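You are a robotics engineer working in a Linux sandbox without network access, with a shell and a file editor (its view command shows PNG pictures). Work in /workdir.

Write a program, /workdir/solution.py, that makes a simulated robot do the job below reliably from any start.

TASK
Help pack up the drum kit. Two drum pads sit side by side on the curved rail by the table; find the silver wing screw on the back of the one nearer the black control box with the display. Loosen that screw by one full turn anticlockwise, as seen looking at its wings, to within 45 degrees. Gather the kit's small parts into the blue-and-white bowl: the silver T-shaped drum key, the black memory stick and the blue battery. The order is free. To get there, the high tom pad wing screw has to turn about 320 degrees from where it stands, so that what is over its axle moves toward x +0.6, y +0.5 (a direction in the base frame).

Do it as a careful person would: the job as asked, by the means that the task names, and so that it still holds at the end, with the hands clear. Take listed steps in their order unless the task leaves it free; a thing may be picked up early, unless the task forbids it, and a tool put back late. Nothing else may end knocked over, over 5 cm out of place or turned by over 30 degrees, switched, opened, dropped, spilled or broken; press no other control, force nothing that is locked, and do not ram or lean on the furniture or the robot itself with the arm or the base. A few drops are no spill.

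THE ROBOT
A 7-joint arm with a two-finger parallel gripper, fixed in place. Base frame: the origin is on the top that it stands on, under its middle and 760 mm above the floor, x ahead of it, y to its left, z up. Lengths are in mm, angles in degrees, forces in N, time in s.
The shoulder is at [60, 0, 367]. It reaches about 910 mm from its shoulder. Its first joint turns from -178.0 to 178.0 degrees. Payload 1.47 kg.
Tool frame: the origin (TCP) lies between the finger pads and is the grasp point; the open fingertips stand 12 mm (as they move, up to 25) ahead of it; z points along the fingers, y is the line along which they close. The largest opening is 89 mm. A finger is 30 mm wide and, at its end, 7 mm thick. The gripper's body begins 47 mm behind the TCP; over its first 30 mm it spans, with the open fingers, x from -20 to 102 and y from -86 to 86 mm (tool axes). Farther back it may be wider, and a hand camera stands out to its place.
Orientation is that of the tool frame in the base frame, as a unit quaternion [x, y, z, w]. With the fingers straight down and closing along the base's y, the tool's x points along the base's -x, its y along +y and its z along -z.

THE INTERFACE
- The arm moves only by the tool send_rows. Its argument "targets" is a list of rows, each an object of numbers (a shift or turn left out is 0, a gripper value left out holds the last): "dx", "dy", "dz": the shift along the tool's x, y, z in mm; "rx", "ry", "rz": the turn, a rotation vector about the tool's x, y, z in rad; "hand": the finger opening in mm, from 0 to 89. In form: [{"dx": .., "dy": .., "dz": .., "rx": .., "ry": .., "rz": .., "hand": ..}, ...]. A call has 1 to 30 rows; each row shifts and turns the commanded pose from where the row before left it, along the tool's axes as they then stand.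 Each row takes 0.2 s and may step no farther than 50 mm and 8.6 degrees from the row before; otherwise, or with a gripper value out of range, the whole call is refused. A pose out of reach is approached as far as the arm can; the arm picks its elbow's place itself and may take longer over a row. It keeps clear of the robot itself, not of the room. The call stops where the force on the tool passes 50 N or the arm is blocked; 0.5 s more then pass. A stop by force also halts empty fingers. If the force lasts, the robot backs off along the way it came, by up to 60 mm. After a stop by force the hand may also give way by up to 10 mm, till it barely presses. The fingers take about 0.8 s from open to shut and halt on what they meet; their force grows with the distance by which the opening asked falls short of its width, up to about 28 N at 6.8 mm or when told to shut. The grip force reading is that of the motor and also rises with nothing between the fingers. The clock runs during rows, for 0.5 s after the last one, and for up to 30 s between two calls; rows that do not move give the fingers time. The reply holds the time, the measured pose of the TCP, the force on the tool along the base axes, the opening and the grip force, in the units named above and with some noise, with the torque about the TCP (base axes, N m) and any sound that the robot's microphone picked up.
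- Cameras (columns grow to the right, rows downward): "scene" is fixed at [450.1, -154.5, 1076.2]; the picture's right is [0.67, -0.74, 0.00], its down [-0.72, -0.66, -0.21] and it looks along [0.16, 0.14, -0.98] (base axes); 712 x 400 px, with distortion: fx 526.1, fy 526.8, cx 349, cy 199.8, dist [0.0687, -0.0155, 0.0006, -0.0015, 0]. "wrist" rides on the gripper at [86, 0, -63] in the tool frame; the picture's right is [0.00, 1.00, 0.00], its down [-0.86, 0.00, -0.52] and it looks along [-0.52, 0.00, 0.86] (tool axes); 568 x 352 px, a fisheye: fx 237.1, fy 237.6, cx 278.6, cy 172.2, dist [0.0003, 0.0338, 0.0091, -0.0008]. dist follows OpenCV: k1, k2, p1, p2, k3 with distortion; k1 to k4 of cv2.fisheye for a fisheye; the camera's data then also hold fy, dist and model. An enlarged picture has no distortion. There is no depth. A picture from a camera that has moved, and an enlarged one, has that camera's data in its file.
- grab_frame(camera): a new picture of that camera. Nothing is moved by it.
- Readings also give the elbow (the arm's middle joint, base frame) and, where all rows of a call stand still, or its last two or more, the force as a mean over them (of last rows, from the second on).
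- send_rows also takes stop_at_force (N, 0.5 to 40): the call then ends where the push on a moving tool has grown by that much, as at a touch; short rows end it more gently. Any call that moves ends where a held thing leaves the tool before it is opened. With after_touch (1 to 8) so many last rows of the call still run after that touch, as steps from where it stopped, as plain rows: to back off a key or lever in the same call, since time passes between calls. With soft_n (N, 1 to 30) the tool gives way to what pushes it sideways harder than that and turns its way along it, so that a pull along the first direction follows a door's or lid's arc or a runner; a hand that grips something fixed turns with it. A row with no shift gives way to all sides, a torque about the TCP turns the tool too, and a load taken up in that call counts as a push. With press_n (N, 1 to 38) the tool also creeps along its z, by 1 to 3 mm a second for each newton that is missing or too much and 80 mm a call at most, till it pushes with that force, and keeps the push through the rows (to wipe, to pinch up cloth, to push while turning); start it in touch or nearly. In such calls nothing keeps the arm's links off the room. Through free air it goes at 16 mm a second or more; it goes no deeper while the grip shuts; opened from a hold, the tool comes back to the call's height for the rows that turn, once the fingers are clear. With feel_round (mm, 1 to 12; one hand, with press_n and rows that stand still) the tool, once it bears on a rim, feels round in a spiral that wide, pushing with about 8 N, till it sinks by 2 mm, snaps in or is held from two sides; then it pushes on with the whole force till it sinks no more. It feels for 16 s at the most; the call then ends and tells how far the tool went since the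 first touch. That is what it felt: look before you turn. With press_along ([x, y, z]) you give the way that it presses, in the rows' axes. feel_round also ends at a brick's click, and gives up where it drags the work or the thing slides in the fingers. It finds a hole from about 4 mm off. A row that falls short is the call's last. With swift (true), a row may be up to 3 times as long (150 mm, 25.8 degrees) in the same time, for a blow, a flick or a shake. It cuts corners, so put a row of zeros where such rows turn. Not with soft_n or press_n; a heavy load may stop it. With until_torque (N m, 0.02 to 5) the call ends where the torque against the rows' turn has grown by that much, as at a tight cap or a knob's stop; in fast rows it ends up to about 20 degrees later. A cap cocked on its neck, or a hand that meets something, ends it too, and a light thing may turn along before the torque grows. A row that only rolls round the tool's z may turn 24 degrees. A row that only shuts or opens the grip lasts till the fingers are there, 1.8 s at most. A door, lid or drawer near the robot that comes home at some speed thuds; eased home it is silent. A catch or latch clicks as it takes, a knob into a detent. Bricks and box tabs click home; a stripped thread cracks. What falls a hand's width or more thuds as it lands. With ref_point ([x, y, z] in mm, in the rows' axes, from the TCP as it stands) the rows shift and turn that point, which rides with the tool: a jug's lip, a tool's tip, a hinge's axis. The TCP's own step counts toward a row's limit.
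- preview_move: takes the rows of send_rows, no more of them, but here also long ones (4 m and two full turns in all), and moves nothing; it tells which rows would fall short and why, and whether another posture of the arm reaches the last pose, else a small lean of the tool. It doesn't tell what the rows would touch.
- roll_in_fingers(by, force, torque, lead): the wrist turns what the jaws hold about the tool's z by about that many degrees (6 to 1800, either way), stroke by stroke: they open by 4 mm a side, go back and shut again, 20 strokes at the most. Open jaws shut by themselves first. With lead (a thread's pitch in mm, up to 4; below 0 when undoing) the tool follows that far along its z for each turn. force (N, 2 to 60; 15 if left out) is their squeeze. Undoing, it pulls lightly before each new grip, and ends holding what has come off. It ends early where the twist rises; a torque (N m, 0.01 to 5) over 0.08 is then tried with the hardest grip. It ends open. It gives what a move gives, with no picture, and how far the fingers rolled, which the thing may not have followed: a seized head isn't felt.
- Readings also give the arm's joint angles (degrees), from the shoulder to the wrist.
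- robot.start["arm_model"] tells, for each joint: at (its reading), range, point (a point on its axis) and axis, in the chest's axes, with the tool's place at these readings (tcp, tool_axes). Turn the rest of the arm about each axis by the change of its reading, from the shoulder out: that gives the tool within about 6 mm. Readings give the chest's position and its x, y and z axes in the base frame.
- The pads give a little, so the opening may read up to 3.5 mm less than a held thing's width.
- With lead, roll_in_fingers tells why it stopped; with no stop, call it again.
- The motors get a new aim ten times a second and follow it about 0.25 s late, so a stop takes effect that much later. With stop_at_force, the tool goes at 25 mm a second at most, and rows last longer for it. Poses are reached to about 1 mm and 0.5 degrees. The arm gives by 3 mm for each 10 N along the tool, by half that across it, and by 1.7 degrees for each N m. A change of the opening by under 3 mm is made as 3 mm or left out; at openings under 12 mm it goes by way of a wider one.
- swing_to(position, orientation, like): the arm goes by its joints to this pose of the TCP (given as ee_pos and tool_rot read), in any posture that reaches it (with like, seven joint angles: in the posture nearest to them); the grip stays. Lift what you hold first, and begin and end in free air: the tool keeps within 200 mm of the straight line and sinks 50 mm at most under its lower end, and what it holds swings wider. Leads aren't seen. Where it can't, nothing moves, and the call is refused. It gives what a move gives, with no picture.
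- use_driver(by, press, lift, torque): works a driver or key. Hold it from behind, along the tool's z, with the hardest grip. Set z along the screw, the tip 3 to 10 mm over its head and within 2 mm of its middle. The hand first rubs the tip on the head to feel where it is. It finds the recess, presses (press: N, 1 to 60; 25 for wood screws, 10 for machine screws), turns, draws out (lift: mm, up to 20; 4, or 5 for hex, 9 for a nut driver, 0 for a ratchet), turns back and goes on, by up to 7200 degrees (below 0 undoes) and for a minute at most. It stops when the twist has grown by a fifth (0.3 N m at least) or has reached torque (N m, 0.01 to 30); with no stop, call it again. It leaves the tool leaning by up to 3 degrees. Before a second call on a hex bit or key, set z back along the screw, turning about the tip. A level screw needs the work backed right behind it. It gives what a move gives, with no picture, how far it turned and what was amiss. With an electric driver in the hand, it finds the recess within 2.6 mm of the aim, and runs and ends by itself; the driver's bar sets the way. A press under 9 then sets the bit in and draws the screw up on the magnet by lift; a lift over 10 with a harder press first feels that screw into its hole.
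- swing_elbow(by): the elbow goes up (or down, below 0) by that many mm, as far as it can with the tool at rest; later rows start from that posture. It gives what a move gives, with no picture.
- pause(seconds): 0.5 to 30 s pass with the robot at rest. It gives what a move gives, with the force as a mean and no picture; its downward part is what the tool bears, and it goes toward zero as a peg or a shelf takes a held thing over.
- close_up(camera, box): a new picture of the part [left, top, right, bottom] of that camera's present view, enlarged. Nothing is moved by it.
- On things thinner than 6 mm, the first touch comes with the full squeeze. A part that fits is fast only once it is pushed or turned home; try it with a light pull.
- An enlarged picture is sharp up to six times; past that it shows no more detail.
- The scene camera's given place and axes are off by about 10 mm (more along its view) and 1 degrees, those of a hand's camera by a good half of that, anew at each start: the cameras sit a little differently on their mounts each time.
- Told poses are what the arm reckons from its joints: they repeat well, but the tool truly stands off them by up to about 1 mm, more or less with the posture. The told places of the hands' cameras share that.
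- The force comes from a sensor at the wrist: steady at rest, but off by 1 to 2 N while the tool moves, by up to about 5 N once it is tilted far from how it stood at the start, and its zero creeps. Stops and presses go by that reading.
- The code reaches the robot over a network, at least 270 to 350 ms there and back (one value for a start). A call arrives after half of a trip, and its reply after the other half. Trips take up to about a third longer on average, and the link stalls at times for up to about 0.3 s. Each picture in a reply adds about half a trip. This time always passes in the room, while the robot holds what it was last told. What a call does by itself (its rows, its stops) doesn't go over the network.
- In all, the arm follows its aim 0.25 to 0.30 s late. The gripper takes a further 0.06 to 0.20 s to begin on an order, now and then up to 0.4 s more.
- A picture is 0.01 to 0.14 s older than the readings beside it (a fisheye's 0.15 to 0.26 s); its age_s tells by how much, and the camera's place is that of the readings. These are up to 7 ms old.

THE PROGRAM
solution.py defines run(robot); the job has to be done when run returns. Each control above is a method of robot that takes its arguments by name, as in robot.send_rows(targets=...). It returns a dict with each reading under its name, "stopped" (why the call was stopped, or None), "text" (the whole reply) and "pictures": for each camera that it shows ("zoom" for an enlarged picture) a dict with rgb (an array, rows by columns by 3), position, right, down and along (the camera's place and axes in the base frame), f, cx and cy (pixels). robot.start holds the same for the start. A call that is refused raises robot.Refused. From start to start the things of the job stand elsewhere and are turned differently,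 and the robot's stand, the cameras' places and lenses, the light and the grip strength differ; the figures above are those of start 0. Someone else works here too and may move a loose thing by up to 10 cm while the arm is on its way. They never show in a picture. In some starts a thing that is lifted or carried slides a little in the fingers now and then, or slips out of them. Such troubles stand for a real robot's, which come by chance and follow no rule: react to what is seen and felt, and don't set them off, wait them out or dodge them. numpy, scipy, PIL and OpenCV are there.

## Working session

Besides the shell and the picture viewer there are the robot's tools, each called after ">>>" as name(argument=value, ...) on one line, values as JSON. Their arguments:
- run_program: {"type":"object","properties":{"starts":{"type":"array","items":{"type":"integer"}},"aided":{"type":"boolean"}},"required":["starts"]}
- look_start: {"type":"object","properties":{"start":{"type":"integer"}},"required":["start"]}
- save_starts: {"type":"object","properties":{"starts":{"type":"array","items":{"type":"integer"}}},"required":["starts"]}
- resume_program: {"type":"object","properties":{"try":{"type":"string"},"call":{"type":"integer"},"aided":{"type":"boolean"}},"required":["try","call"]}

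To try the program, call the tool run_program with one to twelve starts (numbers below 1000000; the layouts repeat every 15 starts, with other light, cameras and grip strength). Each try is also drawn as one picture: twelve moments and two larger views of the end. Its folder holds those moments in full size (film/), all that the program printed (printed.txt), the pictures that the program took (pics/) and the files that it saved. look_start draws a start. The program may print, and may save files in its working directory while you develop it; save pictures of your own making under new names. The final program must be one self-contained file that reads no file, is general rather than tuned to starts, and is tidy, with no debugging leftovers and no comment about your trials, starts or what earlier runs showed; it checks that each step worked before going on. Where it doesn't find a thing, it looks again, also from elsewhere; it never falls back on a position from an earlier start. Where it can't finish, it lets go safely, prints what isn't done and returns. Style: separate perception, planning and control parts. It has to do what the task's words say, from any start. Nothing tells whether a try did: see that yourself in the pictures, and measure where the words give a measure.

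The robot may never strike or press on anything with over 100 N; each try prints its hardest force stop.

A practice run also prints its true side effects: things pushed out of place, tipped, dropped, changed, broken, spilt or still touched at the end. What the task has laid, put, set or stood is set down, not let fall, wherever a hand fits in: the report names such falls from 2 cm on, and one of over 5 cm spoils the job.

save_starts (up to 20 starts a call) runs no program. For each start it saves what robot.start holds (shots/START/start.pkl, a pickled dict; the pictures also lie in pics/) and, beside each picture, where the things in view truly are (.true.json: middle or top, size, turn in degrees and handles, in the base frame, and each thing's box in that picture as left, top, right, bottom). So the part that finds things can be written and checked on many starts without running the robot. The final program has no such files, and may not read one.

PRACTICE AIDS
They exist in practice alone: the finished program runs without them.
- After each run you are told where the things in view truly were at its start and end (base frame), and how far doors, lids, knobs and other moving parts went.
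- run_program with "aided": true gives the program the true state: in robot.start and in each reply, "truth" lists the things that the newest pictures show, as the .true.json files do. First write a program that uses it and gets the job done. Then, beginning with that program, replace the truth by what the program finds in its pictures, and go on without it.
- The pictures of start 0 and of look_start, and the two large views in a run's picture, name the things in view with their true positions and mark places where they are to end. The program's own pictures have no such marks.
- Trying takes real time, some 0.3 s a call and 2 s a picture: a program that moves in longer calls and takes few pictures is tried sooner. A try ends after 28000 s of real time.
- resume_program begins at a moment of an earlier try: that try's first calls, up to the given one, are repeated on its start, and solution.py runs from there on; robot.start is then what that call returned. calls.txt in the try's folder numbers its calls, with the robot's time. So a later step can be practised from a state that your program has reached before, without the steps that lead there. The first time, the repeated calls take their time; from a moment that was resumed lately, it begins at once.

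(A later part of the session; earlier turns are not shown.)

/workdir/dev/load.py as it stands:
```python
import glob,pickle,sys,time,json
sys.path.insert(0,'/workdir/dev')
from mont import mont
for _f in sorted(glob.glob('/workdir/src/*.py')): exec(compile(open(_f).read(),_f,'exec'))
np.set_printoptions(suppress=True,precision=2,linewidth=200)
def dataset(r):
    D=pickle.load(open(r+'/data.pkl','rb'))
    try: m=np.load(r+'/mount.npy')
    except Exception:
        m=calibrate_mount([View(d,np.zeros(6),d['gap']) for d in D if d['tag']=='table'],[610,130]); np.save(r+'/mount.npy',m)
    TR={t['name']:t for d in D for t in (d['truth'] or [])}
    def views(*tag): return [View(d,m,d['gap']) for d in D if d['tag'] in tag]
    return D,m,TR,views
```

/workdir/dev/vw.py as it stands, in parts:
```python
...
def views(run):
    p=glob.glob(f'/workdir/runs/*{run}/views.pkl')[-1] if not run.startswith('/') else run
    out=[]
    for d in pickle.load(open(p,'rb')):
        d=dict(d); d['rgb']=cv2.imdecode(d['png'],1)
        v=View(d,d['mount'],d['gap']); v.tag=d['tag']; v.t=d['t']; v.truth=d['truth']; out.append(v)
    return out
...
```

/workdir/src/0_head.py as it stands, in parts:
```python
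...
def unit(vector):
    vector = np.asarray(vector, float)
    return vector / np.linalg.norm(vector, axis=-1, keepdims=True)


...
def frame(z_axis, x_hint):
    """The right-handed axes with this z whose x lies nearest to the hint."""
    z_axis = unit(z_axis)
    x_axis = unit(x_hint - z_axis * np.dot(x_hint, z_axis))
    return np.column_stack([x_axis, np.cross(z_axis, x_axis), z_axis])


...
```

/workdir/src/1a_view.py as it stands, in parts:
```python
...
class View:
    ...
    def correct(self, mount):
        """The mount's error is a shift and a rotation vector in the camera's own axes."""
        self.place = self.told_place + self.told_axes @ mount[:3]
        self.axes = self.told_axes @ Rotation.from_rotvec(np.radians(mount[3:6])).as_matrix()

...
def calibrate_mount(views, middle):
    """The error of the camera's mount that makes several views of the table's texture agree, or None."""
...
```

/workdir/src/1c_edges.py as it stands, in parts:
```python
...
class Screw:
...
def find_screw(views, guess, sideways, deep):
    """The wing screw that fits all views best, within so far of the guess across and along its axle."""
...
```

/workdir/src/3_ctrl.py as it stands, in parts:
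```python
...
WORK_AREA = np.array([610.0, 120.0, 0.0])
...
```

View /workdir/v/m.png

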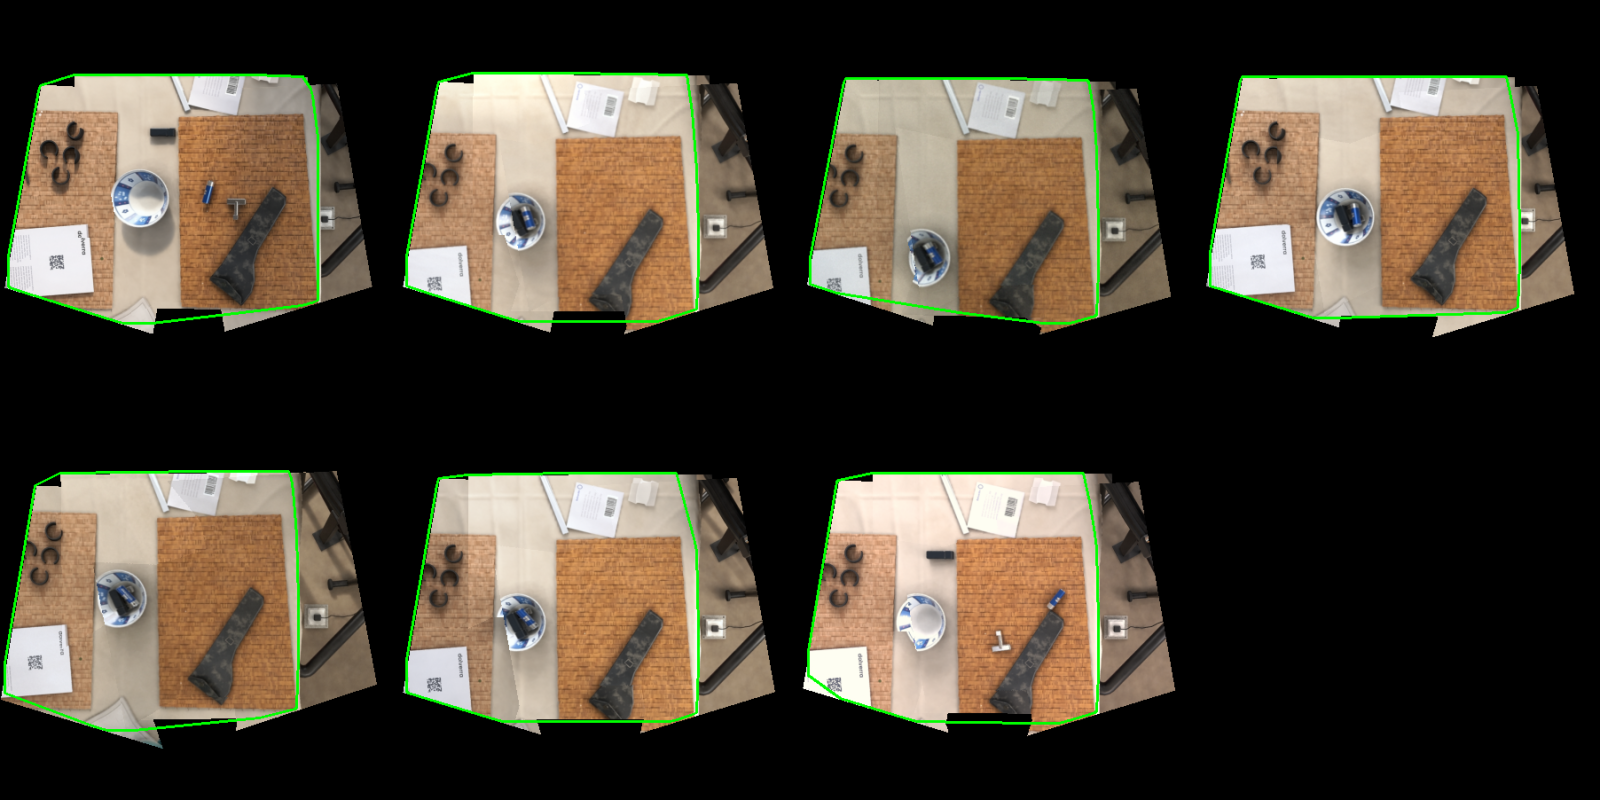

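>>> run_program(starts=[1011,1013,1014,1015,1016,1017,1018,1019], aided=true)

```text
start 1011: the program ran to its end; ended at 386 s after 210 calls; force stops 0; side effects: none; picture: runs/008_start1011/film.png
truly, at the start (base frame, mm): high tom pad wing screw middle [772.0, -231.0, 159.0], turned to -40.0 degrees (shut -1080.0, open 375.0); drum key middle [720.0, 50.0, 8.0], turned -10.0 degrees; small patterned bowl middle [651.0, 269.0, 18.0], turned -92.0 degrees; memory stick middle [760.0, 233.0, 5.0], turned 0.0 degrees; aa battery middle [669.0, 136.0, 10.0], turned -5.0 degrees; teal mug middle [282.0, 216.0, 43.0], turned -33.0 degrees
truly, at the end (base frame, mm): high tom pad wing screw middle [772.0, -231.0, 159.0], turned to -377.6 degrees (shut -1080.0, open 375.0); drum key middle [655.0, 274.0, 10.0], turned -64.0 degrees; small patterned bowl middle [651.0, 272.0, 18.0], turned -91.0 degrees; memory stick middle [646.0, 286.0, 18.0], turned -66.0 degrees; aa battery middle [658.0, 262.0, 19.0], turned 24.0 degrees; pouch flap middle [419.0, 82.0, 17.0], turned to 21.9 degrees (shut 0.0, open 150.0); pouch leather middle [486.0, 57.0, 6.0], turned to -0.1 degrees (shut -70.0, open 70.0); pouch leather middle [528.0, 29.0, 6.0], turned to -0.0 degrees (shut -70.0, open 70.0); leather tool pouch middle [423.0, 74.0, 8.0], turned 0.0 degrees; pouch leather middle [569.0, 6.0, 6.0], turned to 0.0 degrees (shut -70.0, open 70.0); bamboo placemat middle [583.0, 40.0, 1.0], turned 0.0 degrees; pouch leather middle [608.0, -19.0, 6.0], turned to -0.0 degrees (shut -70.0, open 70.0)
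truly, parts that move: high tom pad wing screw turns from -1080 (shut) to 375 (open) degrees: -40 at the start, -377.6 to -40 on the way, -377.6 at the end; pouch flap turns from 0 (shut) to 150 (open) degrees: 22 at the start, 21.9 to 22 on the way, 21.9 at the end; pouch leather turns from -70 (shut) to 70 (open) degrees: -0.1 at the start, -0.1 to -0.1 on the way, -0.1 at the end; pouch leather turns from -70 (shut) to 70 (open) degrees: -0 at the start, -0 to -0 on the way, -0 at the end; pouch leather turns from -70 (shut) to 70 (open) degrees: 0 at the start, 0 to 0 on the way, 0 at the end; pouch leather turns from -70 (shut) to 70 (open) degrees: -0 at the start, -0 to -0 on the way, -0 at the end; manual cover turns from 0 (shut) to 178 (open) degrees: -0 at the start, -0 to -0 on the way, -0 at the end; pouch leather turns from -70 (shut) to 70 (open) degrees: -0.1 at the start, -0.1 to -0 on the way, -0.1 at the end

start 1013: the program ran to its end; ended at 375 s after 210 calls; force stops 0; side effects: none; picture: runs/008_start1013/film.png
truly, at the start (base frame, mm): high tom pad wing screw middle [722.0, -281.0, 159.0], turned to -40.0 degrees (shut -1080.0, open 375.0); drum key middle [574.0, 79.0, 8.0], turned 62.0 degrees; small patterned bowl middle [530.0, 217.0, 18.0], turned -175.0 degrees; memory stick middle [710.0, 183.0, 5.0], turned 0.0 degrees; aa battery middle [666.0, -17.0, 10.0], turned -6.0 degrees; d string tuning peg middle [790.0, -226.0, 295.0], turned to -0.0 degrees (shut 0.0, open 360.0); a string tuning peg middle [801.0, -246.0, 268.0], turned to -0.0 degrees (shut 0.0, open 360.0); pouch leather middle [478.0, -21.0, 6.0], turned to -0.0 degrees (shut -70.0, open 70.0); pouch leather middle [519.0, -44.0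, 6.0], turned to 0.0 degrees (shut -70.0, open 70.0); pouch leather middle [558.0, -70.0, 6.0], turned to -0.0 degrees (shut -70.0, open 70.0); pouch leather middle [436.0, 7.0, 6.0], turned to -0.1 degrees (shut -70.0, open 70.0); pouch flap middle [369.0, 32.0, 17.0], turned to 22.0 degrees (shut 0.0, open 150.0); leather tool pouch middle [373.0, 24.0, 8.0], turned 0.0 degrees; low e string tuning peg middle [808.0, -268.0, 241.0], turned to -0.0 degrees (shut 0.0, open 360.0); bamboo placemat middle [533.0, -10.0, 1.0], turned 0.0 degrees; high tom pad sensitivity knob middle [741.0, -315.0, 156.0], turned to 135.0 degrees (shut 0.0, open 270.0)
truly, at the end (base frame, mm): high tom pad wing screw middle [722.0, -281.0, 159.0], turned to -377.3 degrees (shut -1080.0, open 375.0); drum key middle [528.0, 216.0, 10.0], turned 115.0 degrees; small patterned bowl middle [530.0, 217.0, 18.0], turned -176.0 degrees; memory stick middle [526.0, 230.0, 18.0], turned -65.0 degrees; aa battery middle [536.0, 203.0, 19.0], turned 22.0 degrees; d string tuning peg middle [790.0, -226.0, 295.0], turned to -0.0 degrees (shut 0.0, open 360.0); pouch leather middle [478.0, -21.0, 6.0], turned to -0.0 degrees (shut -70.0, open 70.0); pouch leather middle [436.0, 7.0, 6.0], turned to -0.1 degrees (shut -70.0, open 70.0); pouch flap middle [369.0, 32.0, 17.0], turned to 21.9 degrees (shut 0.0, open 150.0); pouch leather middle [519.0, -44.0, 6.0], turned to 0.0 degrees (shut -70.0, open 70.0); bamboo placemat middle [533.0, -10.0, 1.0], turned 0.0 degrees; leather tool pouch middle [373.0, 24.0, 8.0], turned 0.0 degrees; pouch leather middle [558.0, -70.0, 6.0], turned to -0.0 degrees (shut -70.0, open 70.0); a string tuning peg middle [801.0, -246.0, 268.0], turned to -0.0 degrees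 (shut 0.0, open 360.0)
truly, parts that move: high tom pad wing screw turns from -1080 (shut) to 375 (open) degrees: -40 at the start, -377.3 to -39.9 on the way, -377.3 at the end; d string tuning peg turns from 0 (shut) to 360 (open) degrees: -0 at the start, -0 to -0 on the way, -0 at the end; a string tuning peg turns from 0 (shut) to 360 (open) degrees: -0 at the start, -0 to -0 on the way, -0 at the end; pouch leather turns from -70 (shut) to 70 (open) degrees: -0 at the start, -0 to -0 on the way, -0 at the end; pouch leather turns from -70 (shut) to 70 (open) degrees: 0 at the start, 0 to 0 on the way, 0 at the end; pouch leather turns from -70 (shut) to 70 (open) degrees: -0 at the start, -0 to -0 on the way, -0 at the end; pouch leather turns from -70 (shut) to 70 (open) degrees: -0.1 at the start, -0.1 to -0.1 on the way, -0.1 at the end; pouch flap turns from 0 (shut) to 150 (open) degrees: 22 at the start, 21.9 to 22 on the way, 21.9 at the end

start 1014: the program ran to its end; ended at 450 s after 252 calls; force stops 0; side effects: none; picture: runs/008_start1014/film.png
truly, at the start (base frame, mm): high tom pad wing screw middle [722.0, -231.0, 159.0], turned to -40.0 degrees (shut -1080.0, open 375.0); drum key middle [644.0, 27.0, 8.0], turned 161.0 degrees; small patterned bowl middle [457.0, 252.0, 18.0], turned -74.0 degrees; memory stick middle [710.0, 233.0, 5.0], turned 0.0 degrees; aa battery middle [488.0, 96.0, 10.0], turned 177.0 degrees; d string tuning peg middle [790.0, -176.0, 295.0], turned to -0.0 degrees (shut 0.0, open 360.0); a string tuning peg middle [801.0, -196.0, 268.0], turned to -0.0 degrees (shut 0.0, open 360.0); high tom pad tension screw middle [690.0, -318.0, 144.0], turned to 0.0 degrees (shut 0.0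, open 360.0); low e string tuning peg middle [808.0, -218.0, 241.0], turned to -0.0 degrees (shut 0.0, open 360.0); high tom pad sensitivity knob middle [741.0, -265.0, 156.0], turned to 135.0 degrees (shut 0.0, open 270.0); pouch leather middle [519.0, 6.0, 6.0], turned to 0.0 degrees (shut -70.0, open 70.0); pouch leather middle [558.0, -20.0, 6.0], turned to -0.0 degrees (shut -70.0, open 70.0); pouch leather middle [478.0, 29.0, 6.0], turned to -0.0 degrees (shut -70.0, open 70.0); pouch leather middle [436.0, 57.0, 6.0], turned to -0.1 degrees (shut -70.0, open 70.0); pouch flap middle [369.0, 82.0, 17.0], turned to 22.0 degrees (shut 0.0, open 150.0); bamboo placemat middle [533.0, 40.0, 1.0], turned 0.0 degrees
truly, at the end (base frame, mm): high tom pad wing screw middle [722.0, -231.0, 159.0], turned to -377.7 degrees (shut -1080.0, open 375.0); drum key middle [454.0, 250.0, 9.0], turned 122.0 degrees; small patterned bowl middle [457.0, 252.0, 18.0], turned -74.0 degrees; memory stick middle [450.0, 265.0, 18.0], turned -58.0 degrees; aa battery middle [464.0, 241.0, 19.0], turned -150.0 degrees; d string tuning peg middle [790.0, -176.0, 295.0], turned to -0.0 degrees (shut 0.0, open 360.0); a string tuning peg middle [801.0, -196.0, 268.0], turned to -0.0 degrees (shut 0.0, open 360.0); pouch leather middle [478.0, 29.0, 6.0], turned to -0.0 degrees (shut -70.0, open 70.0); pouch leather middle [519.0, 6.0, 6.0], turned to 0.0 degrees (shut -70.0, open 70.0); pouch leather middle [436.0, 57.0, 6.0], turned to -0.1 degrees (shut -70.0, open 70.0); pouch flap middle [369.0, 82.0, 17.0], turned to 21.9 degrees (shut 0.0, open 150.0); pouch leather middle [558.0, -19.0, 6.0], turned to -0.0 degrees (shut -70.0, open 70.0); bamboo placemat middle [533.0, 40.0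, 1.0], turned 0.0 degrees; leather tool pouch middle [373.0, 74.0, 8.0], turned 0.0 degrees; low e string tuning peg middle [808.0, -218.0, 241.0], turned to -0.0 degrees (shut 0.0, open 360.0)
truly, parts that move: high tom pad wing screw turns from -1080 (shut) to 375 (open) degrees: -40 at the start, -377.7 to -39.9 on the way, -377.7 at the end; d string tuning peg turns from 0 (shut) to 360 (open) degrees: -0 at the start, -0 to -0 on the way, -0 at the end; a string tuning peg turns from 0 (shut) to 360 (open) degrees: -0 at the start, -0 to -0 on the way, -0 at the end; high tom pad tension screw turns from 0 (shut) to 360 (open) degrees: 0 at the start, 0 to 0 on the way, 0 at the end; low e string tuning peg turns from 0 (shut) to 360 (open) degrees: -0 at the start, -0 to -0 on the way, -0 at the end; high tom pad sensitivity knob turns from 0 (shut) to 270 (open) degrees: 135 at the start, 135 to 135 on the way, 135 at the end; pouch leather turns from -70 (shut) to 70 (open) degrees: 0 at the start, 0 to 0 on the way, 0 at the end; pouch leather turns from -70 (shut) to 70 (open) degrees: -0 at the start, -0 to -0 on the way, -0 at the end

start 1015: the program ran to its end; ended at 398 s after 211 calls; force stops 0; side effects: none; picture: runs/008_start1015/film.png
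truly, at the start (base frame, mm): high tom pad wing screw middle [772.0, -231.0, 159.0], turned to -40.0 degrees (shut -1080.0, open 375.0); drum key middle [768.0, 11.0, 8.0], turned -6.0 degrees; small patterned bowl middle [538.0, 250.0, 18.0], turned -151.0 degrees; memory stick middle [760.0, 233.0, 5.0], turned 0.0 degrees; aa battery middle [718.0, 90.0, 10.0], turned -71.0 degrees; banana bunch middle [191.0, 523.0, 115.0], turned 5.0 degrees; teal mug middle [282.0, 216.0, 43.0], turned -33.0 degrees; grapefruit middle [147.0, 458.0, 65.0], turned 2.0 degrees
truly, at the end (base frame, mm): high tom pad wing screw middle [772.0, -231.0, 159.0], turned to -378.3 degrees (shut -1080.0, open 375.0); drum key middle [541.0, 252.0, 9.0], turned -62.0 degrees; small patterned bowl middle [538.0, 250.0, 18.0], turned -151.0 degrees; memory stick middle [534.0, 264.0, 18.0], turned -62.0 degrees; aa battery middle [543.0, 239.0, 19.0], turned 27.0 degrees; pouch flap middle [419.0, 82.0, 17.0], turned to 21.9 degrees (shut 0.0, open 150.0); pouch leather middle [486.0, 57.0, 6.0], turned to -0.1 degrees (shut -70.0, open 70.0); pouch leather middle [528.0, 29.0, 6.0], turned to -0.0 degrees (shut -70.0, open 70.0); leather tool pouch middle [423.0, 74.0, 8.0], turned 0.0 degrees; d string tuning peg middle [840.0, -176.0, 295.0], turned to -0.0 degrees (shut 0.0, open 360.0); pouch leather middle [569.0, 6.0, 6.0], turned to 0.0 degrees (shut -70.0, open 70.0); bamboo placemat middle [583.0, 40.0, 1.0], turned 0.0 degrees; pouch leather middle [608.0, -20.0, 6.0], turned to -0.0 degrees (shut -70.0, open 70.0)
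truly, parts that move: high tom pad wing screw turns from -1080 (shut) to 375 (open) degrees: -40 at the start, -378.3 to -40 on the way, -378.3 at the end; pouch flap turns from 0 (shut) to 150 (open) degrees: 22 at the start, 21.9 to 22 on the way, 21.9 at the end; pouch leather turns from -70 (shut) to 70 (open) degrees: -0.1 at the start, -0.1 to -0.1 on the way, -0.1 at the end; pouch leather turns from -70 (shut) to 70 (open) degrees: -0 at the start, -0 to -0 on the way, -0 at the end; d string tuning peg turns from 0 (shut) to 360 (open) degrees: -0 at the start, -0 to -0 on the way, -0 at the end; pouch leather turns from -70 (shut) to 70 (open) degrees: 0 at the start, 0 to 0 on the way, 0 at the end; pouch leather turns from -70 (shut) to 70 (open) degrees: -0 at the start, -0 to -0 on the way, -0 at the end; manual cover turns from 0 (shut) to 178 (open) degrees: -0 at the start, -0 to -0 on the way, -0 at the end

start 1016: the program ran to its end; ended at 411 s after 231 calls; force stops 0; side effects: none; picture: runs/008_start1016/film.png
truly, at the start (base frame, mm): high tom pad wing screw middle [722.0, -231.0, 159.0], turned to -40.0 degrees (shut -1080.0, open 375.0); drum key middle [544.0, 119.0, 8.0], turned 98.0 degrees; small patterned bowl middle [564.0, 257.0, 18.0], turned 12.0 degrees; memory stick middle [710.0, 233.0, 5.0], turned 0.0 degrees; aa battery middle [634.0, 75.0, 10.0], turned 23.0 degrees; d string tuning peg middle [790.0, -176.0, 295.0], turned to -0.0 degrees (shut 0.0, open 360.0)
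truly, at the end (base frame, mm): high tom pad wing screw middle [722.0, -231.0, 159.0], turned to -377.5 degrees (shut -1080.0, open 375.0); drum key middle [560.0, 255.0, 10.0], turned 117.0 degrees; small patterned bowl middle [564.0, 257.0, 18.0], turned 12.0 degrees; memory stick middle [558.0, 269.0, 18.0], turned -64.0 degrees; aa battery middle [570.0, 244.0, 19.0], turned 23.0 degrees; d string tuning peg middle [790.0, -176.0, 295.0], turned to -0.0 degrees (shut 0.0, open 360.0); a string tuning peg middle [801.0, -196.0, 268.0], turned to -0.0 degrees (shut 0.0, open 360.0); pouch leather middle [478.0, 29.0, 6.0], turned to -0.0 degrees (shut -70.0, open 70.0); pouch leather middle [519.0, 6.0, 6.0], turned to 0.0 degrees (shut -70.0, open 70.0); pouch leather middle [436.0, 57.0, 6.0], turned to -0.1 degrees (shut -70.0, open 70.0); pouch flap middle [369.0, 82.0, 17.0], turned to 21.9 degrees (shut 0.0, open 150.0); pouch leather middle [558.0, -19.0, 6.0], turned to -0.0 degrees (shut -70.0, open 70.0); bamboo placemat middle [533.0, 40.0, 1.0], turned 0.0 degrees; leather tool pouch middle [373.0, 74.0, 8.0], turned 0.0 degrees; low e string tuning peg middle [808.0, -218.0, 241.0], turned to -0.0 degrees (shut 0.0, open 360.0)
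truly, parts that move: high tom pad wing screw turns from -1080 (shut) to 375 (open) degrees: -40 at the start, -377.5 to -39.9 on the way, -377.5 at the end; d string tuning peg turns from 0 (shut) to 360 (open) degrees: -0 at the start, -0 to -0 on the way, -0 at the end; a string tuning peg turns from 0 (shut) to 360 (open) degrees: -0 at the start, -0 to -0 on the way, -0 at the end; pouch leather turns from -70 (shut) to 70 (open) degrees: -0 at the start, -0 to -0 on the way, -0 at the end; pouch leather turns from -70 (shut) to 70 (open) degrees: 0 at the start, 0 to 0 on the way, 0 at the end; pouch leather turns from -70 (shut) to 70 (open) degrees: -0.1 at the start, -0.1 to -0.1 on the way, -0.1 at the end; pouch flap turns from 0 (shut) to 150 (open) degrees: 22 at the start, 21.9 to 22 on the way, 21.9 at the end; pouch leather turns from -70 (shut) to 70 (open) degrees: -0 at the start, -0 to -0 on the way, -0 at the end

start 1017: the program ran to its end; ended at 369 s after 208 calls; force stops 0; side effects: none; picture: runs/008_start1017/film.png
truly, at the start (base frame, mm): high tom pad wing screw middle [772.0, -231.0, 159.0], turned to -40.0 degrees (shut -1080.0, open 375.0); drum key middle [530.0, 92.0, 8.0], turned -110.0 degrees; small patterned bowl middle [485.0, 255.0, 18.0], turned 3.0 degrees; memory stick middle [760.0, 233.0, 5.0], turned 0.0 degrees; aa battery middle [591.0, 95.0, 10.0], turned 80.0 degrees
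truly, at the end (base frame, mm): high tom pad wing screw middle [772.0, -231.0, 159.0], turned to -378.0 degrees (shut -1080.0, open 375.0); drum key middle [488.0, 257.0, 9.0], turned -59.0 degrees; small patterned bowl middle [484.0, 255.0, 18.0], turned 3.0 degrees; memory stick middle [476.0, 268.0, 18.0], turned -59.0 degrees; aa battery middle [491.0, 244.0, 19.0], turned 32.0 degrees; pouch flap middle [419.0, 82.0, 17.0], turned to 21.9 degrees (shut 0.0, open 150.0); pouch leather middle [486.0, 57.0, 6.0], turned to -0.1 degrees (shut -70.0, open 70.0); pouch leather middle [528.0, 29.0, 6.0], turned to -0.0 degrees (shut -70.0, open 70.0); leather tool pouch middle [423.0, 74.0, 8.0], turned 0.0 degrees; d string tuning peg middle [840.0, -176.0, 295.0], turned to -0.0 degrees (shut 0.0, open 360.0); pouch leather middle [569.0, 6.0, 6.0], turned to 0.0 degrees (shut -70.0, open 70.0); bamboo placemat middle [583.0, 40.0, 1.0], turned 0.0 degrees; pouch leather middle [608.0, -20.0, 6.0], turned to -0.0 degrees (shut -70.0, open 70.0)
truly, parts that move: high tom pad wing screw turns from -1080 (shut) to 375 (open) degrees: -40 at the start, -378 to -40 on the way, -378 at the end; pouch flap turns from 0 (shut) to 150 (open) degrees: 22 at the start, 21.9 to 22 on the way, 21.9 at the end; pouch leather turns from -70 (shut) to 70 (open) degrees: -0.1 at the start, -0.1 to -0.1 on the way, -0.1 at the end; pouch leather turns from -70 (shut) to 70 (open) degrees: -0 at the start, -0 to -0 on the way, -0 at the end; d string tuning peg turns from 0 (shut) to 360 (open) degrees: -0 at the start, -0 to -0 on the way, -0 at the end; pouch leather turns from -70 (shut) to 70 (open) degrees: 0 at the start, 0 to 0 on the way, 0 at the end; pouch leather turns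 from -70 (shut) to 70 (open) degrees: -0 at the start, -0 to -0 on the way, -0 at the end; manual cover turns from 0 (shut) to 178 (open) degrees: -0 at the start, -0 to -0 on the way, -0 at the end

start 1018: the program ran to its end; ended at 401 s after 226 calls; force stops 0; side effects: none; picture: runs/008_start1018/film.png
truly, at the start (base frame, mm): high tom pad wing screw middle [772.0, -231.0, 159.0], turned to -40.0 degrees (shut -1080.0, open 375.0); drum key middle [736.0, 74.0, 8.0], turned -141.0 degrees; small patterned bowl middle [614.0, 257.0, 18.0], turned 12.0 degrees; memory stick middle [760.0, 233.0, 5.0], turned 0.0 degrees; aa battery middle [568.0, 140.0, 10.0], turned -31.0 degrees; teal mug middle [282.0, 216.0, 43.0], turned -33.0 degrees; pouch flap middle [419.0, 82.0, 17.0], turned to 22.0 degrees (shut 0.0, open 150.0); leather tool pouch middle [423.0, 74.0, 8.0], turned 0.0 degrees; pouch leather middle [486.0, 57.0, 6.0], turned to -0.1 degrees (shut -70.0, open 70.0)
truly, at the end (base frame, mm): high tom pad wing screw middle [772.0, -231.0, 159.0], turned to -377.2 degrees (shut -1080.0, open 375.0); drum key middle [617.0, 259.0, 10.0], turned -65.0 degrees; small patterned bowl middle [613.0, 257.0, 18.0], turned 12.0 degrees; memory stick middle [609.0, 271.0, 18.0], turned -65.0 degrees; aa battery middle [620.0, 245.0, 19.0], turned 29.0 degrees; pouch flap middle [419.0, 82.0, 17.0], turned to 21.9 degrees (shut 0.0, open 150.0); pouch leather middle [486.0, 57.0, 6.0], turned to -0.1 degrees (shut -70.0, open 70.0); pouch leather middle [528.0, 29.0, 6.0], turned to -0.0 degrees (shut -70.0, open 70.0); leather tool pouch middle [423.0, 74.0, 8.0], turned 0.0 degrees; d string tuning peg middle [840.0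, -176.0, 295.0], turned to -0.0 degrees (shut 0.0, open 360.0); pouch leather middle [569.0, 6.0, 6.0], turned to 0.0 degrees (shut -70.0, open 70.0); bamboo placemat middle [583.0, 40.0, 1.0], turned 0.0 degrees; pouch leather middle [608.0, -19.0, 6.0], turned to -0.0 degrees (shut -70.0, open 70.0)
truly, parts that move: high tom pad wing screw turns from -1080 (shut) to 375 (open) degrees: -40 at the start, -377.2 to -39.9 on the way, -377.2 at the end; pouch flap turns from 0 (shut) to 150 (open) degrees: 22 at the start, 21.9 to 22 on the way, 21.9 at the end; pouch leather turns from -70 (shut) to 70 (open) degrees: -0.1 at the start, -0.1 to -0 on the way, -0.1 at the end; pouch leather turns from -70 (shut) to 70 (open) degrees: -0.1 at the start, -0.1 to -0.1 on the way, -0.1 at the end; pouch leather turns from -70 (shut) to 70 (open) degrees: -0 at the start, -0 to -0 on the way, -0 at the end; d string tuning peg turns from 0 (shut) to 360 (open) degrees: -0 at the start, -0 to -0 on the way, -0 at the end; pouch leather turns from -70 (shut) to 70 (open) degrees: 0 at the start, 0 to 0 on the way, 0 at the end; pouch leather turns from -70 (shut) to 70 (open) degrees: -0 at the start, -0 to -0 on the way, -0 at the end

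start 1019: the program ran to its end; ended at 596 s after 334 calls; force stops 0; side effects: none; picture: runs/008_start1019/film.png
truly, at the start (base frame, mm): high tom pad wing screw middle [772.0, -231.0, 159.0], turned to -40.0 degrees (shut -1080.0, open 375.0); drum key middle [628.0, 68.0, 8.0], turned 97.0 degrees; small patterned bowl middle [614.0, 257.0, 18.0], turned 12.0 degrees; memory stick middle [760.0, 233.0, 5.0], turned 0.0 degrees; aa battery middle [693.0, 106.0, 10.0], turned 126.0 degrees
truly, at the end (base frame, mm): high tom pad wing screw middle [772.0, -231.0, 159.0], turned to -40.0 degrees (shut -1080.0, open 375.0); drum key middle [613.0, 254.0, 9.0], turned 121.0 degrees; small patterned bowl middle [615.0, 257.0, 18.0], turned 13.0 degrees; memory stick middle [612.0, 266.0, 17.0], turned -65.0 degrees; aa battery middle [622.0, 246.0, 19.0], turned -144.0 degrees; pouch flap middle [419.0, 82.0, 17.0], turned to 21.9 degrees (shut 0.0, open 150.0); pouch leather middle [486.0, 57.0, 6.0], turned to -0.1 degrees (shut -70.0, open 70.0); pouch leather middle [528.0, 29.0, 6.0], turned to -0.0 degrees (shut -70.0, open 70.0); leather tool pouch middle [423.0, 74.0, 8.0], turned 0.0 degrees; d string tuning peg middle [840.0, -176.0, 295.0], turned to -0.0 degrees (shut 0.0, open 360.0); pouch leather middle [569.0, 6.0, 6.0], turned to 0.0 degrees (shut -70.0, open 70.0); bamboo placemat middle [583.0, 40.0, 1.0], turned 0.0 degrees; pouch leather middle [608.0, -20.0, 6.0], turned to -0.0 degrees (shut -70.0, open 70.0)
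truly, parts that move: high tom pad wing screw turns from -1080 (shut) to 375 (open) degrees: -40 at the start, -40 to -40 on the way, -40 at the end; pouch flap turns from 0 (shut) to 150 (open) degrees: 22 at the start, 21.9 to 22 on the way, 21.9 at the end; pouch leather turns from -70 (shut) to 70 (open) degrees: -0.1 at the start, -0.1 to -0.1 on the way, -0.1 at the end; pouch leather turns from -70 (shut) to 70 (open) degrees: -0 at the start, -0 to -0 on the way, -0 at the end; d string tuning peg turns from 0 (shut) to 360 (open) degrees: -0 at the start, -0 to -0 on the way, -0 at the end; pouch leather turns from -70 (shut) to 70 (open) degrees: 0 at the start, 0 to 0 on the way, 0 at the end; pouch leather turns from -70 (shut) to 70 (open) degrees: -0 at the start, -0 to -0 on the way, -0 at the end; manual cover turns from 0 (shut) to 178 (open) degrees: -0 at the start, -0 to -0 on the way, -0 at the end
Not done: loosening the wing screw by a full turn: the wing screw was not found.
```

```bash
cd /workdir && grep -H "SOUND\|LOST\|TROUBLE\|STOPPED\|REFUSED" runs/008*/log.txt | cut -c1-150; grep -H "mount\|rough\| screw " runs/008*/log.txt | cut -c14-150; python3 dev/vw.py 008_start1019 15 175 wide_view,find_pad,locate,measure | cut -c1-600
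```

```text
runs/008_start1013/log.txt: 279.1 SOUND heard: pop
runs/008_start1013/log.txt: 282.8 SOUND heard: snap
runs/008_start1014/log.txt: 230.8 STOPPED send_rows stopped in row 6: the held thing left the tool; the commanded pose is 
runs/008_start1014/log.txt: 232.5 LOST [567.3 108.1  72.7] 0.00 stopped in row 6: the held thing left the tool; the commanded pose is now the measured
t1011/log.txt:  16.7 mount [ 2.41 -2.42  4.13 -0.01 -0.61  0.51] 1.03
t1011/log.txt:  38.1 rough [ 768.26 -224.51  165.33] -65.65 0.48
t1011/log.txt:  59.3 screw [ 767.81 -223.29  165.83] [ 0.47 -0.6  -0.64] -67.98 0.43
t1013/log.txt:  16.6 mount [ 0.01  2.68  9.08  0.16  0.72 -0.07] 1.05
t1013/log.txt:  38.2 rough [ 717.87 -274.73  165.34] -65.85 0.36
t1013/log.txt:  58.5 screw [ 716.94 -275.33  165.65] [ 0.46 -0.61 -0.64] -67.74 0.37
t1014/log.txt:  16.6 mount [ 0.38  2.04 10.88  0.54  0.45  0.31] 1.07
t1014/log.txt:  39.1 rough [ 719.72 -227.04  164.65] -65.90 0.38
t1014/log.txt:  59.9 screw [ 717.24 -224.08  166.  ] [ 0.47 -0.61 -0.63] -67.98 0.41
t1015/log.txt:  16.6 mount [ 4.69  5.78  9.61  0.06  0.67 -0.71] 1.01
t1015/log.txt:  38.3 rough [ 766.24 -225.67  165.28] -66.16 0.50
t1015/log.txt:  60.6 screw [ 766.88 -225.34  165.17] [ 0.47 -0.6  -0.64] -67.89 0.42
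t1016/log.txt:  17.6 mount [0.13 1.7  3.99 0.07 0.48 0.61] 1.01
t1016/log.txt:  37.0 rough [ 719.57 -226.86  164.94] -65.74 0.36
t1016/log.txt:  57.5 screw [ 717.42 -224.46  166.03] [ 0.47 -0.62 -0.63] -67.47 0.40
t1017/log.txt:  16.2 mount [ 2.55 -1.07 -4.73  0.17  0.04 -0.52] 0.99
t1017/log.txt:  35.6 rough [ 766.47 -224.22  164.84] -65.69 0.36
t1017/log.txt:  56.0 screw [ 767.11 -225.49  164.75] [ 0.46 -0.61 -0.64] -67.66 0.37
t1018/log.txt:  16.1 mount [  4.08 -10.56   0.83  -0.2   -0.09   0.06] 0.98
t1018/log.txt:  37.5 rough [ 770.08 -224.08  165.13] -65.54 0.32
t1018/log.txt:  58.0 screw [ 774.13 -224.74  161.22] [ 0.45 -0.62 -0.64] -67.12 0.19
t1018/log.txt:  63.9 rough [ 767.2  -220.45  166.92] -70.12 0.29
t1018/log.txt:  84.3 screw [ 766.94 -222.42  166.14] [ 0.46 -0.62 -0.64] -67.38 0.35
t1019/log.txt:  17.8 mount [  5.58  -4.27 -11.29  -0.43   0.1    1.93] 1.08
t1019/log.txt:  40.8 rough [ 776.9  -223.95  162.94] -65.10 0.40
t1019/log.txt:  61.3 screw [ 771.34 -238.19  168.03] [ 0.41 -0.65 -0.64] -85.72 0.14
t1019/log.txt:  67.2 rough [ 774.97 -218.49  165.58] -69.29 0.39
t1019/log.txt:  88.3 screw [ 772.61 -218.35  173.27] [ 0.41 -0.65 -0.64] -65.94 0.17
t1019/log.txt:  94.7 rough [ 784.91 -225.55  169.28] -80.80 0.26
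t1019/log.txt: 115.9 screw [ 775.06 -225.37  163.19] [ 0.37 -0.67 -0.64] -65.48 0.18
t1019/log.txt: 143.4 rough [ 777.15 -224.36  162.53] -65.20 0.41
t1019/log.txt: 166.1 screw [ 772.48 -224.8   170.03] [ 0.41 -0.65 -0.65] -65.97 0.17
t1019/log.txt: 172.0 rough [ 775.33 -218.96  165.46] -69.39 0.40
t1019/log.txt: 193.2 screw [ 772.22 -220.05  171.75] [ 0.4  -0.65 -0.65] -66.02 0.17
t1019/log.txt: 199.8 rough [ 786.86 -226.19  169.65] -80.93 0.28
t1019/log.txt: 220.6 screw [ 791.99 -238.06  165.5 ] [ 0.37 -0.67 -0.65] -86.98 0.16
[(27, 'find_pad', (352, 568)), (31, 'find_pad', (352, 568)), (41, 'locate', (568, 568)), (45, 'measure', (568, 568)), (52, 'measure', (568, 568)), (61, 'measure', (568, 568)), (67, 'locate', (568, 568)), (72, 'measure', (568, 568)), (79, 'measure', (568, 568)), (88, 'measure', (568, 568)), (95, 'locate', (568, 568)), (99, 'measure', (568, 568)), (106, 'measure', (568, 568)), (116, 'measure', (568, 568)), (130, 'find_pad', (352, 568)), (135, 'find_pad', (352, 568)), (143, 'locate', (568, 568)), (149, 'measure', (568, 568)), (157, 'measure', (568, 568)), (166, 'measure', (568, 568)), (172, 'loca
```

View /workdir/v/m.png

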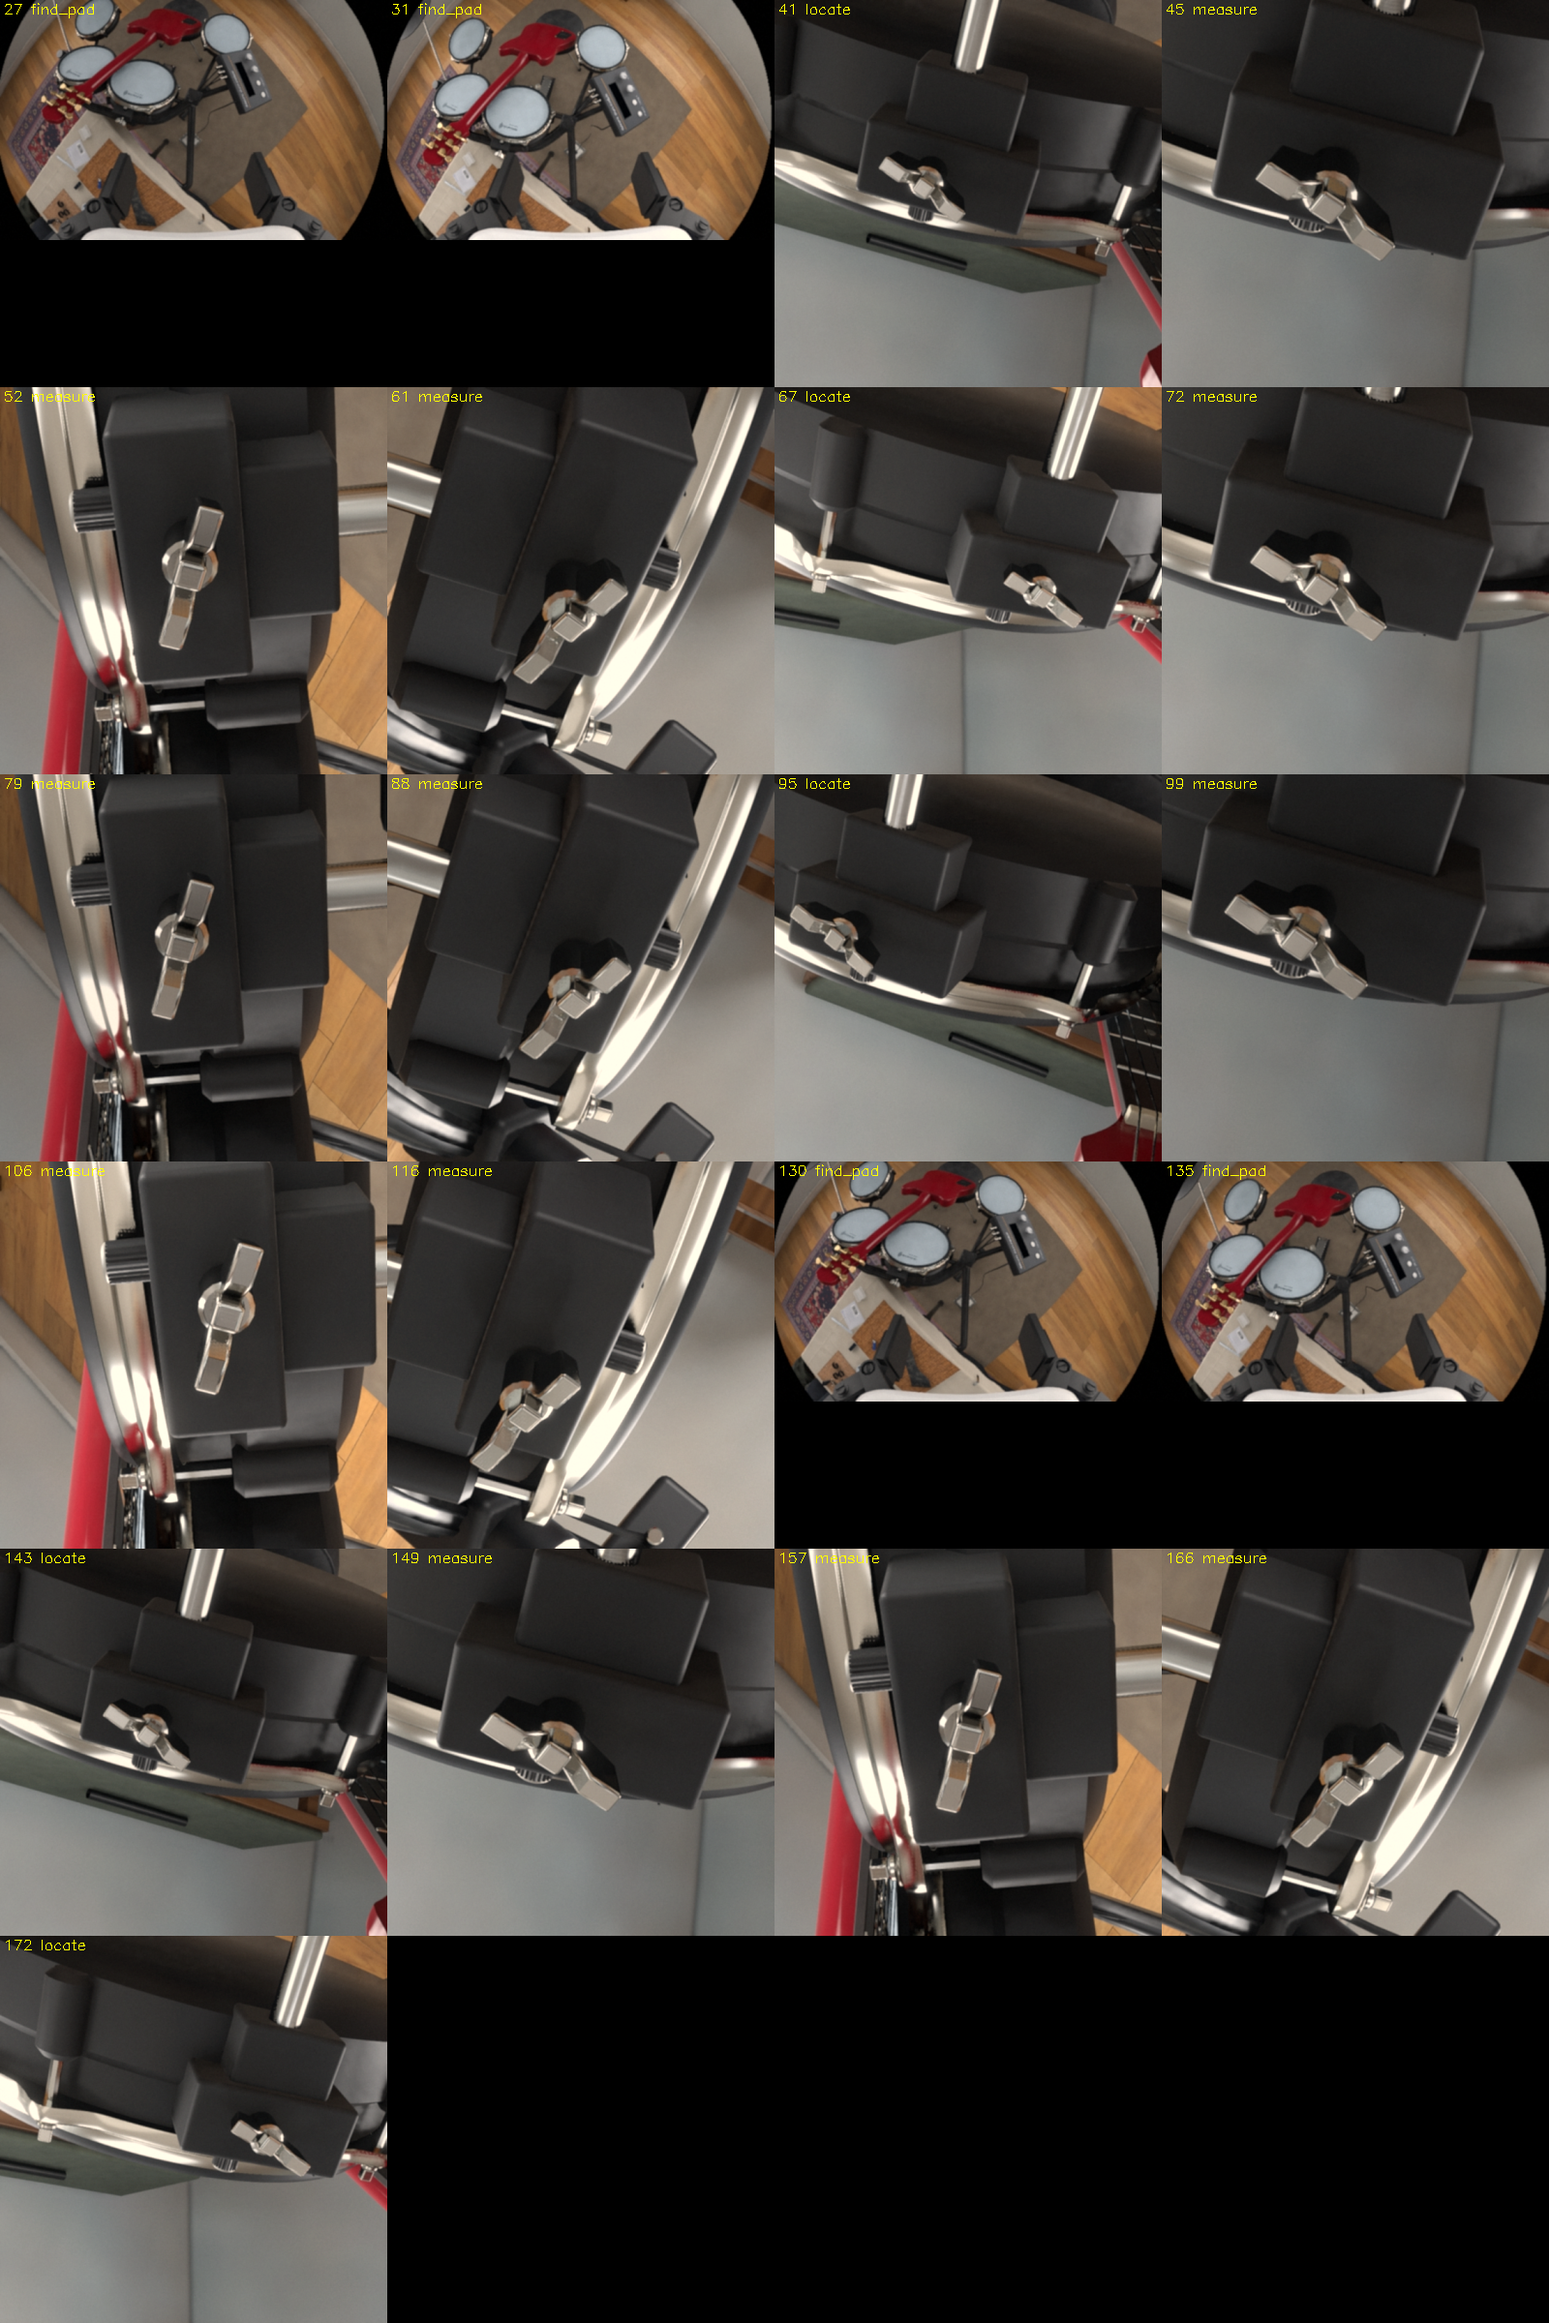

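```bash
cd /workdir && cat > dev/t16.py <<'EOF'
from vw import *
for r in ('008_start1019','008_start1018','008_start1015','007_start1009'):
    al=views(r); vs=[v for v in al if v.tag=='survey_table']
    print(r)
    for i in range(0,min(len(vs),9),3):
        for v in vs[i:i+3]: v.correct(np.zeros(6))
        print('   ',calibrate_mount(vs[i:i+3],WORK_AREA))
    more=vs[3:6]+[v for v in al if v.tag=='spot'][:3]
    print('  with close views',calibrate_mount(more,WORK_AREA))
    al=views(r)
    ms=[v for v in al if v.tag in('locate','measure')][:4]
    tr=[t for v in al for t in (v.truth or []) if t['name']=='high tom pad wing screw'][0]
    ax=unit([0.46,-0.62,-0.63]); top=np.array(tr.get('middle'))-ax*10.3
    g=Screw(top,frame(ax,np.array([0.265,-0.6,0.752])),0)
    for v in ms:
        s=find_screw([v],g,12,0); d=s.top-top; ray=unit(top-v.place)
        print('   ',v.tag,(d-ray*(d@ray))@v.axes,round(s.wings,1),round(s.score,2))
EOF
python3 dev/t16.py; grep "spot\|hints\|bowl " runs/008_start1019/log.txt | cut -c1-100 | head -12
```

```text
008_start1019
    [  5.58  -4.27 -11.29  -0.43   0.1    1.93]
    [  4.48  -3.81 -10.67  -0.4    0.14   1.49]
    [  5.44  -4.07 -10.76  -0.42   0.08   1.71]
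  with close views [ 5.27 -2.05 -9.64 -0.23 -0.    1.23]
 246.7 bowl [616.25 256.25  36.  ] 0.67
 246.7 hints drum key [(([626.,  64.]), 0.64), (([ 359., -102.]), 0.31), (([774., 218.]), 0.3)]
 246.7 hints memory stick [(([761., 227.]), 0.7)]
 246.7 hints battery [(([694., 101.]), 0.73)]
 262.8 spot drum key [(([628.8,  65. ]), 186, 0.64), (([530.7,  29.7]), 237, 0.22), (([662. ,  68.3]
 262.8 grasp Hold(spot=(9, 0), closing=90, width=10, cost=0.0) 26 [619.82  64.15  25.  ] [ 0.  0. -1
 292.6 spot drum key [(([623.2, 128.8]), 197, 0.68), (([655.1, 138.6]), 18, 0.26), (([530.9,  29.5])
 298.1 spot drum key [(([622.3, 128.4]), 198, 0.63), (([654.1, 138.5]), 18, 0.25)]
 298.1 grasp Hold(spot=(9, 0), closing=90, width=10, cost=0.0) 26 [613.68 125.67  25.  ] [ 0.  0. -1
 321.9 over bowl [0. 1. 0.] 0.65 10.60
 339.5 in bowl drum key [(([619.5, 250.3]), 203, 0.51), (([650.1, 262.7]), 22, 0.22), (([580.9, 218.
 344.0 spot memory stick [(([762.6, 228.9]), 88, 0.53)]Traceback (most recent call last):
  File "/workdir/dev/t16.py", line 13, in <module>
    ax=unit([0.46,-0.62,-0.63]); top=np.array(tr.get('middle'))-ax*10.3
                                     ~~~~~~~~~~~~~~~~~~~~~~~~~~^~~~~~~~
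TypeError: unsupported operand type(s) for -: 'NoneType' and 'float'
```

```bash
cd /workdir && python3 - <<'EOF'
s=open('dev/t16.py').read()
s=s.replace("top=np.array(tr.get('middle'))-ax*10.3","top=np.array([722 if '1007' in r else 772,-231,159.])-ax*10.3").replace("    tr=[t for v in al for t in (v.truth or []) if t['name']=='high tom pad wing screw'][0]\n","")
open('dev/t16.py','w').write(s)
EOF
python3 dev/t16.py
```

```text
008_start1019
    [  5.58  -4.27 -11.29  -0.43   0.1    1.93]
    [  4.48  -3.81 -10.67  -0.4    0.14   1.49]
    [  5.44  -4.07 -10.76  -0.42   0.08   1.71]
  with close views [ 5.27 -2.05 -9.64 -0.23 -0.    1.23]
    locate [ 8.66 -0.09  0.9 ] -66.3 0.45
    measure [ 7.93 -0.29  0.59] -66.2 0.38
    measure [6.67 2.26 0.4 ] -66.6 0.41
    measure [ 5.88 -2.2   0.34] -66.4 0.45
008_start1018
    [  4.08 -10.56   0.83  -0.2   -0.09   0.06]
    [  2.81 -10.83  -0.68  -0.18  -0.02  -0.21]
    [  2.69 -10.46   0.46  -0.18   0.    -0.27]
  with close views [  2.05 -10.92   0.08  -0.22   0.06  -0.24]
    locate [2.89 0.3  0.32] -67.7 0.32
    measure [2.66 0.29 0.09] -67.3 0.31
    measure [2.06 1.57 0.06] -67.6 0.38
    measure [ 1.11 -0.09  0.03] -67.2 0.38
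008_start1015
    [ 4.69  5.78  9.61  0.06  0.67 -0.71]
    [ 5.08  6.13  9.08  0.07  0.66 -0.55]
    [ 5.34  5.81  7.99  0.09  0.63 -0.61]
  with close views [ 4.61  6.57 10.3   0.09  0.72 -0.53]
    locate [-1.22 -0.36 -0.2 ] -68.2 0.51
    measure [-0.98 -0.47 -0.06] -68.0 0.4
    measure [-0.54 -0.68 -0.06] -68.2 0.4
    measure [-0.19  0.45  0.03] -68.0 0.47
007_start1009
    [ -9.41  -1.18 -10.7   -0.28  -0.4   -0.81]
    [ -9.03  -1.1  -10.18  -0.28  -0.39  -0.72]
    [ -9.5   -2.06 -13.68  -0.29  -0.39  -0.9 ]
  with close views [ -9.43  -1.58 -10.66  -0.32  -0.35  -0.73]
    locate [-1.87  1.1   0.16] -68.1 0.48
    measure [-1.78  0.96  0.17] -67.9 0.42
    measure [-1.52 -0.27  0.1 ] -68.0 0.42
    measure [0.22 1.92 0.09] -67.9 0.5
```

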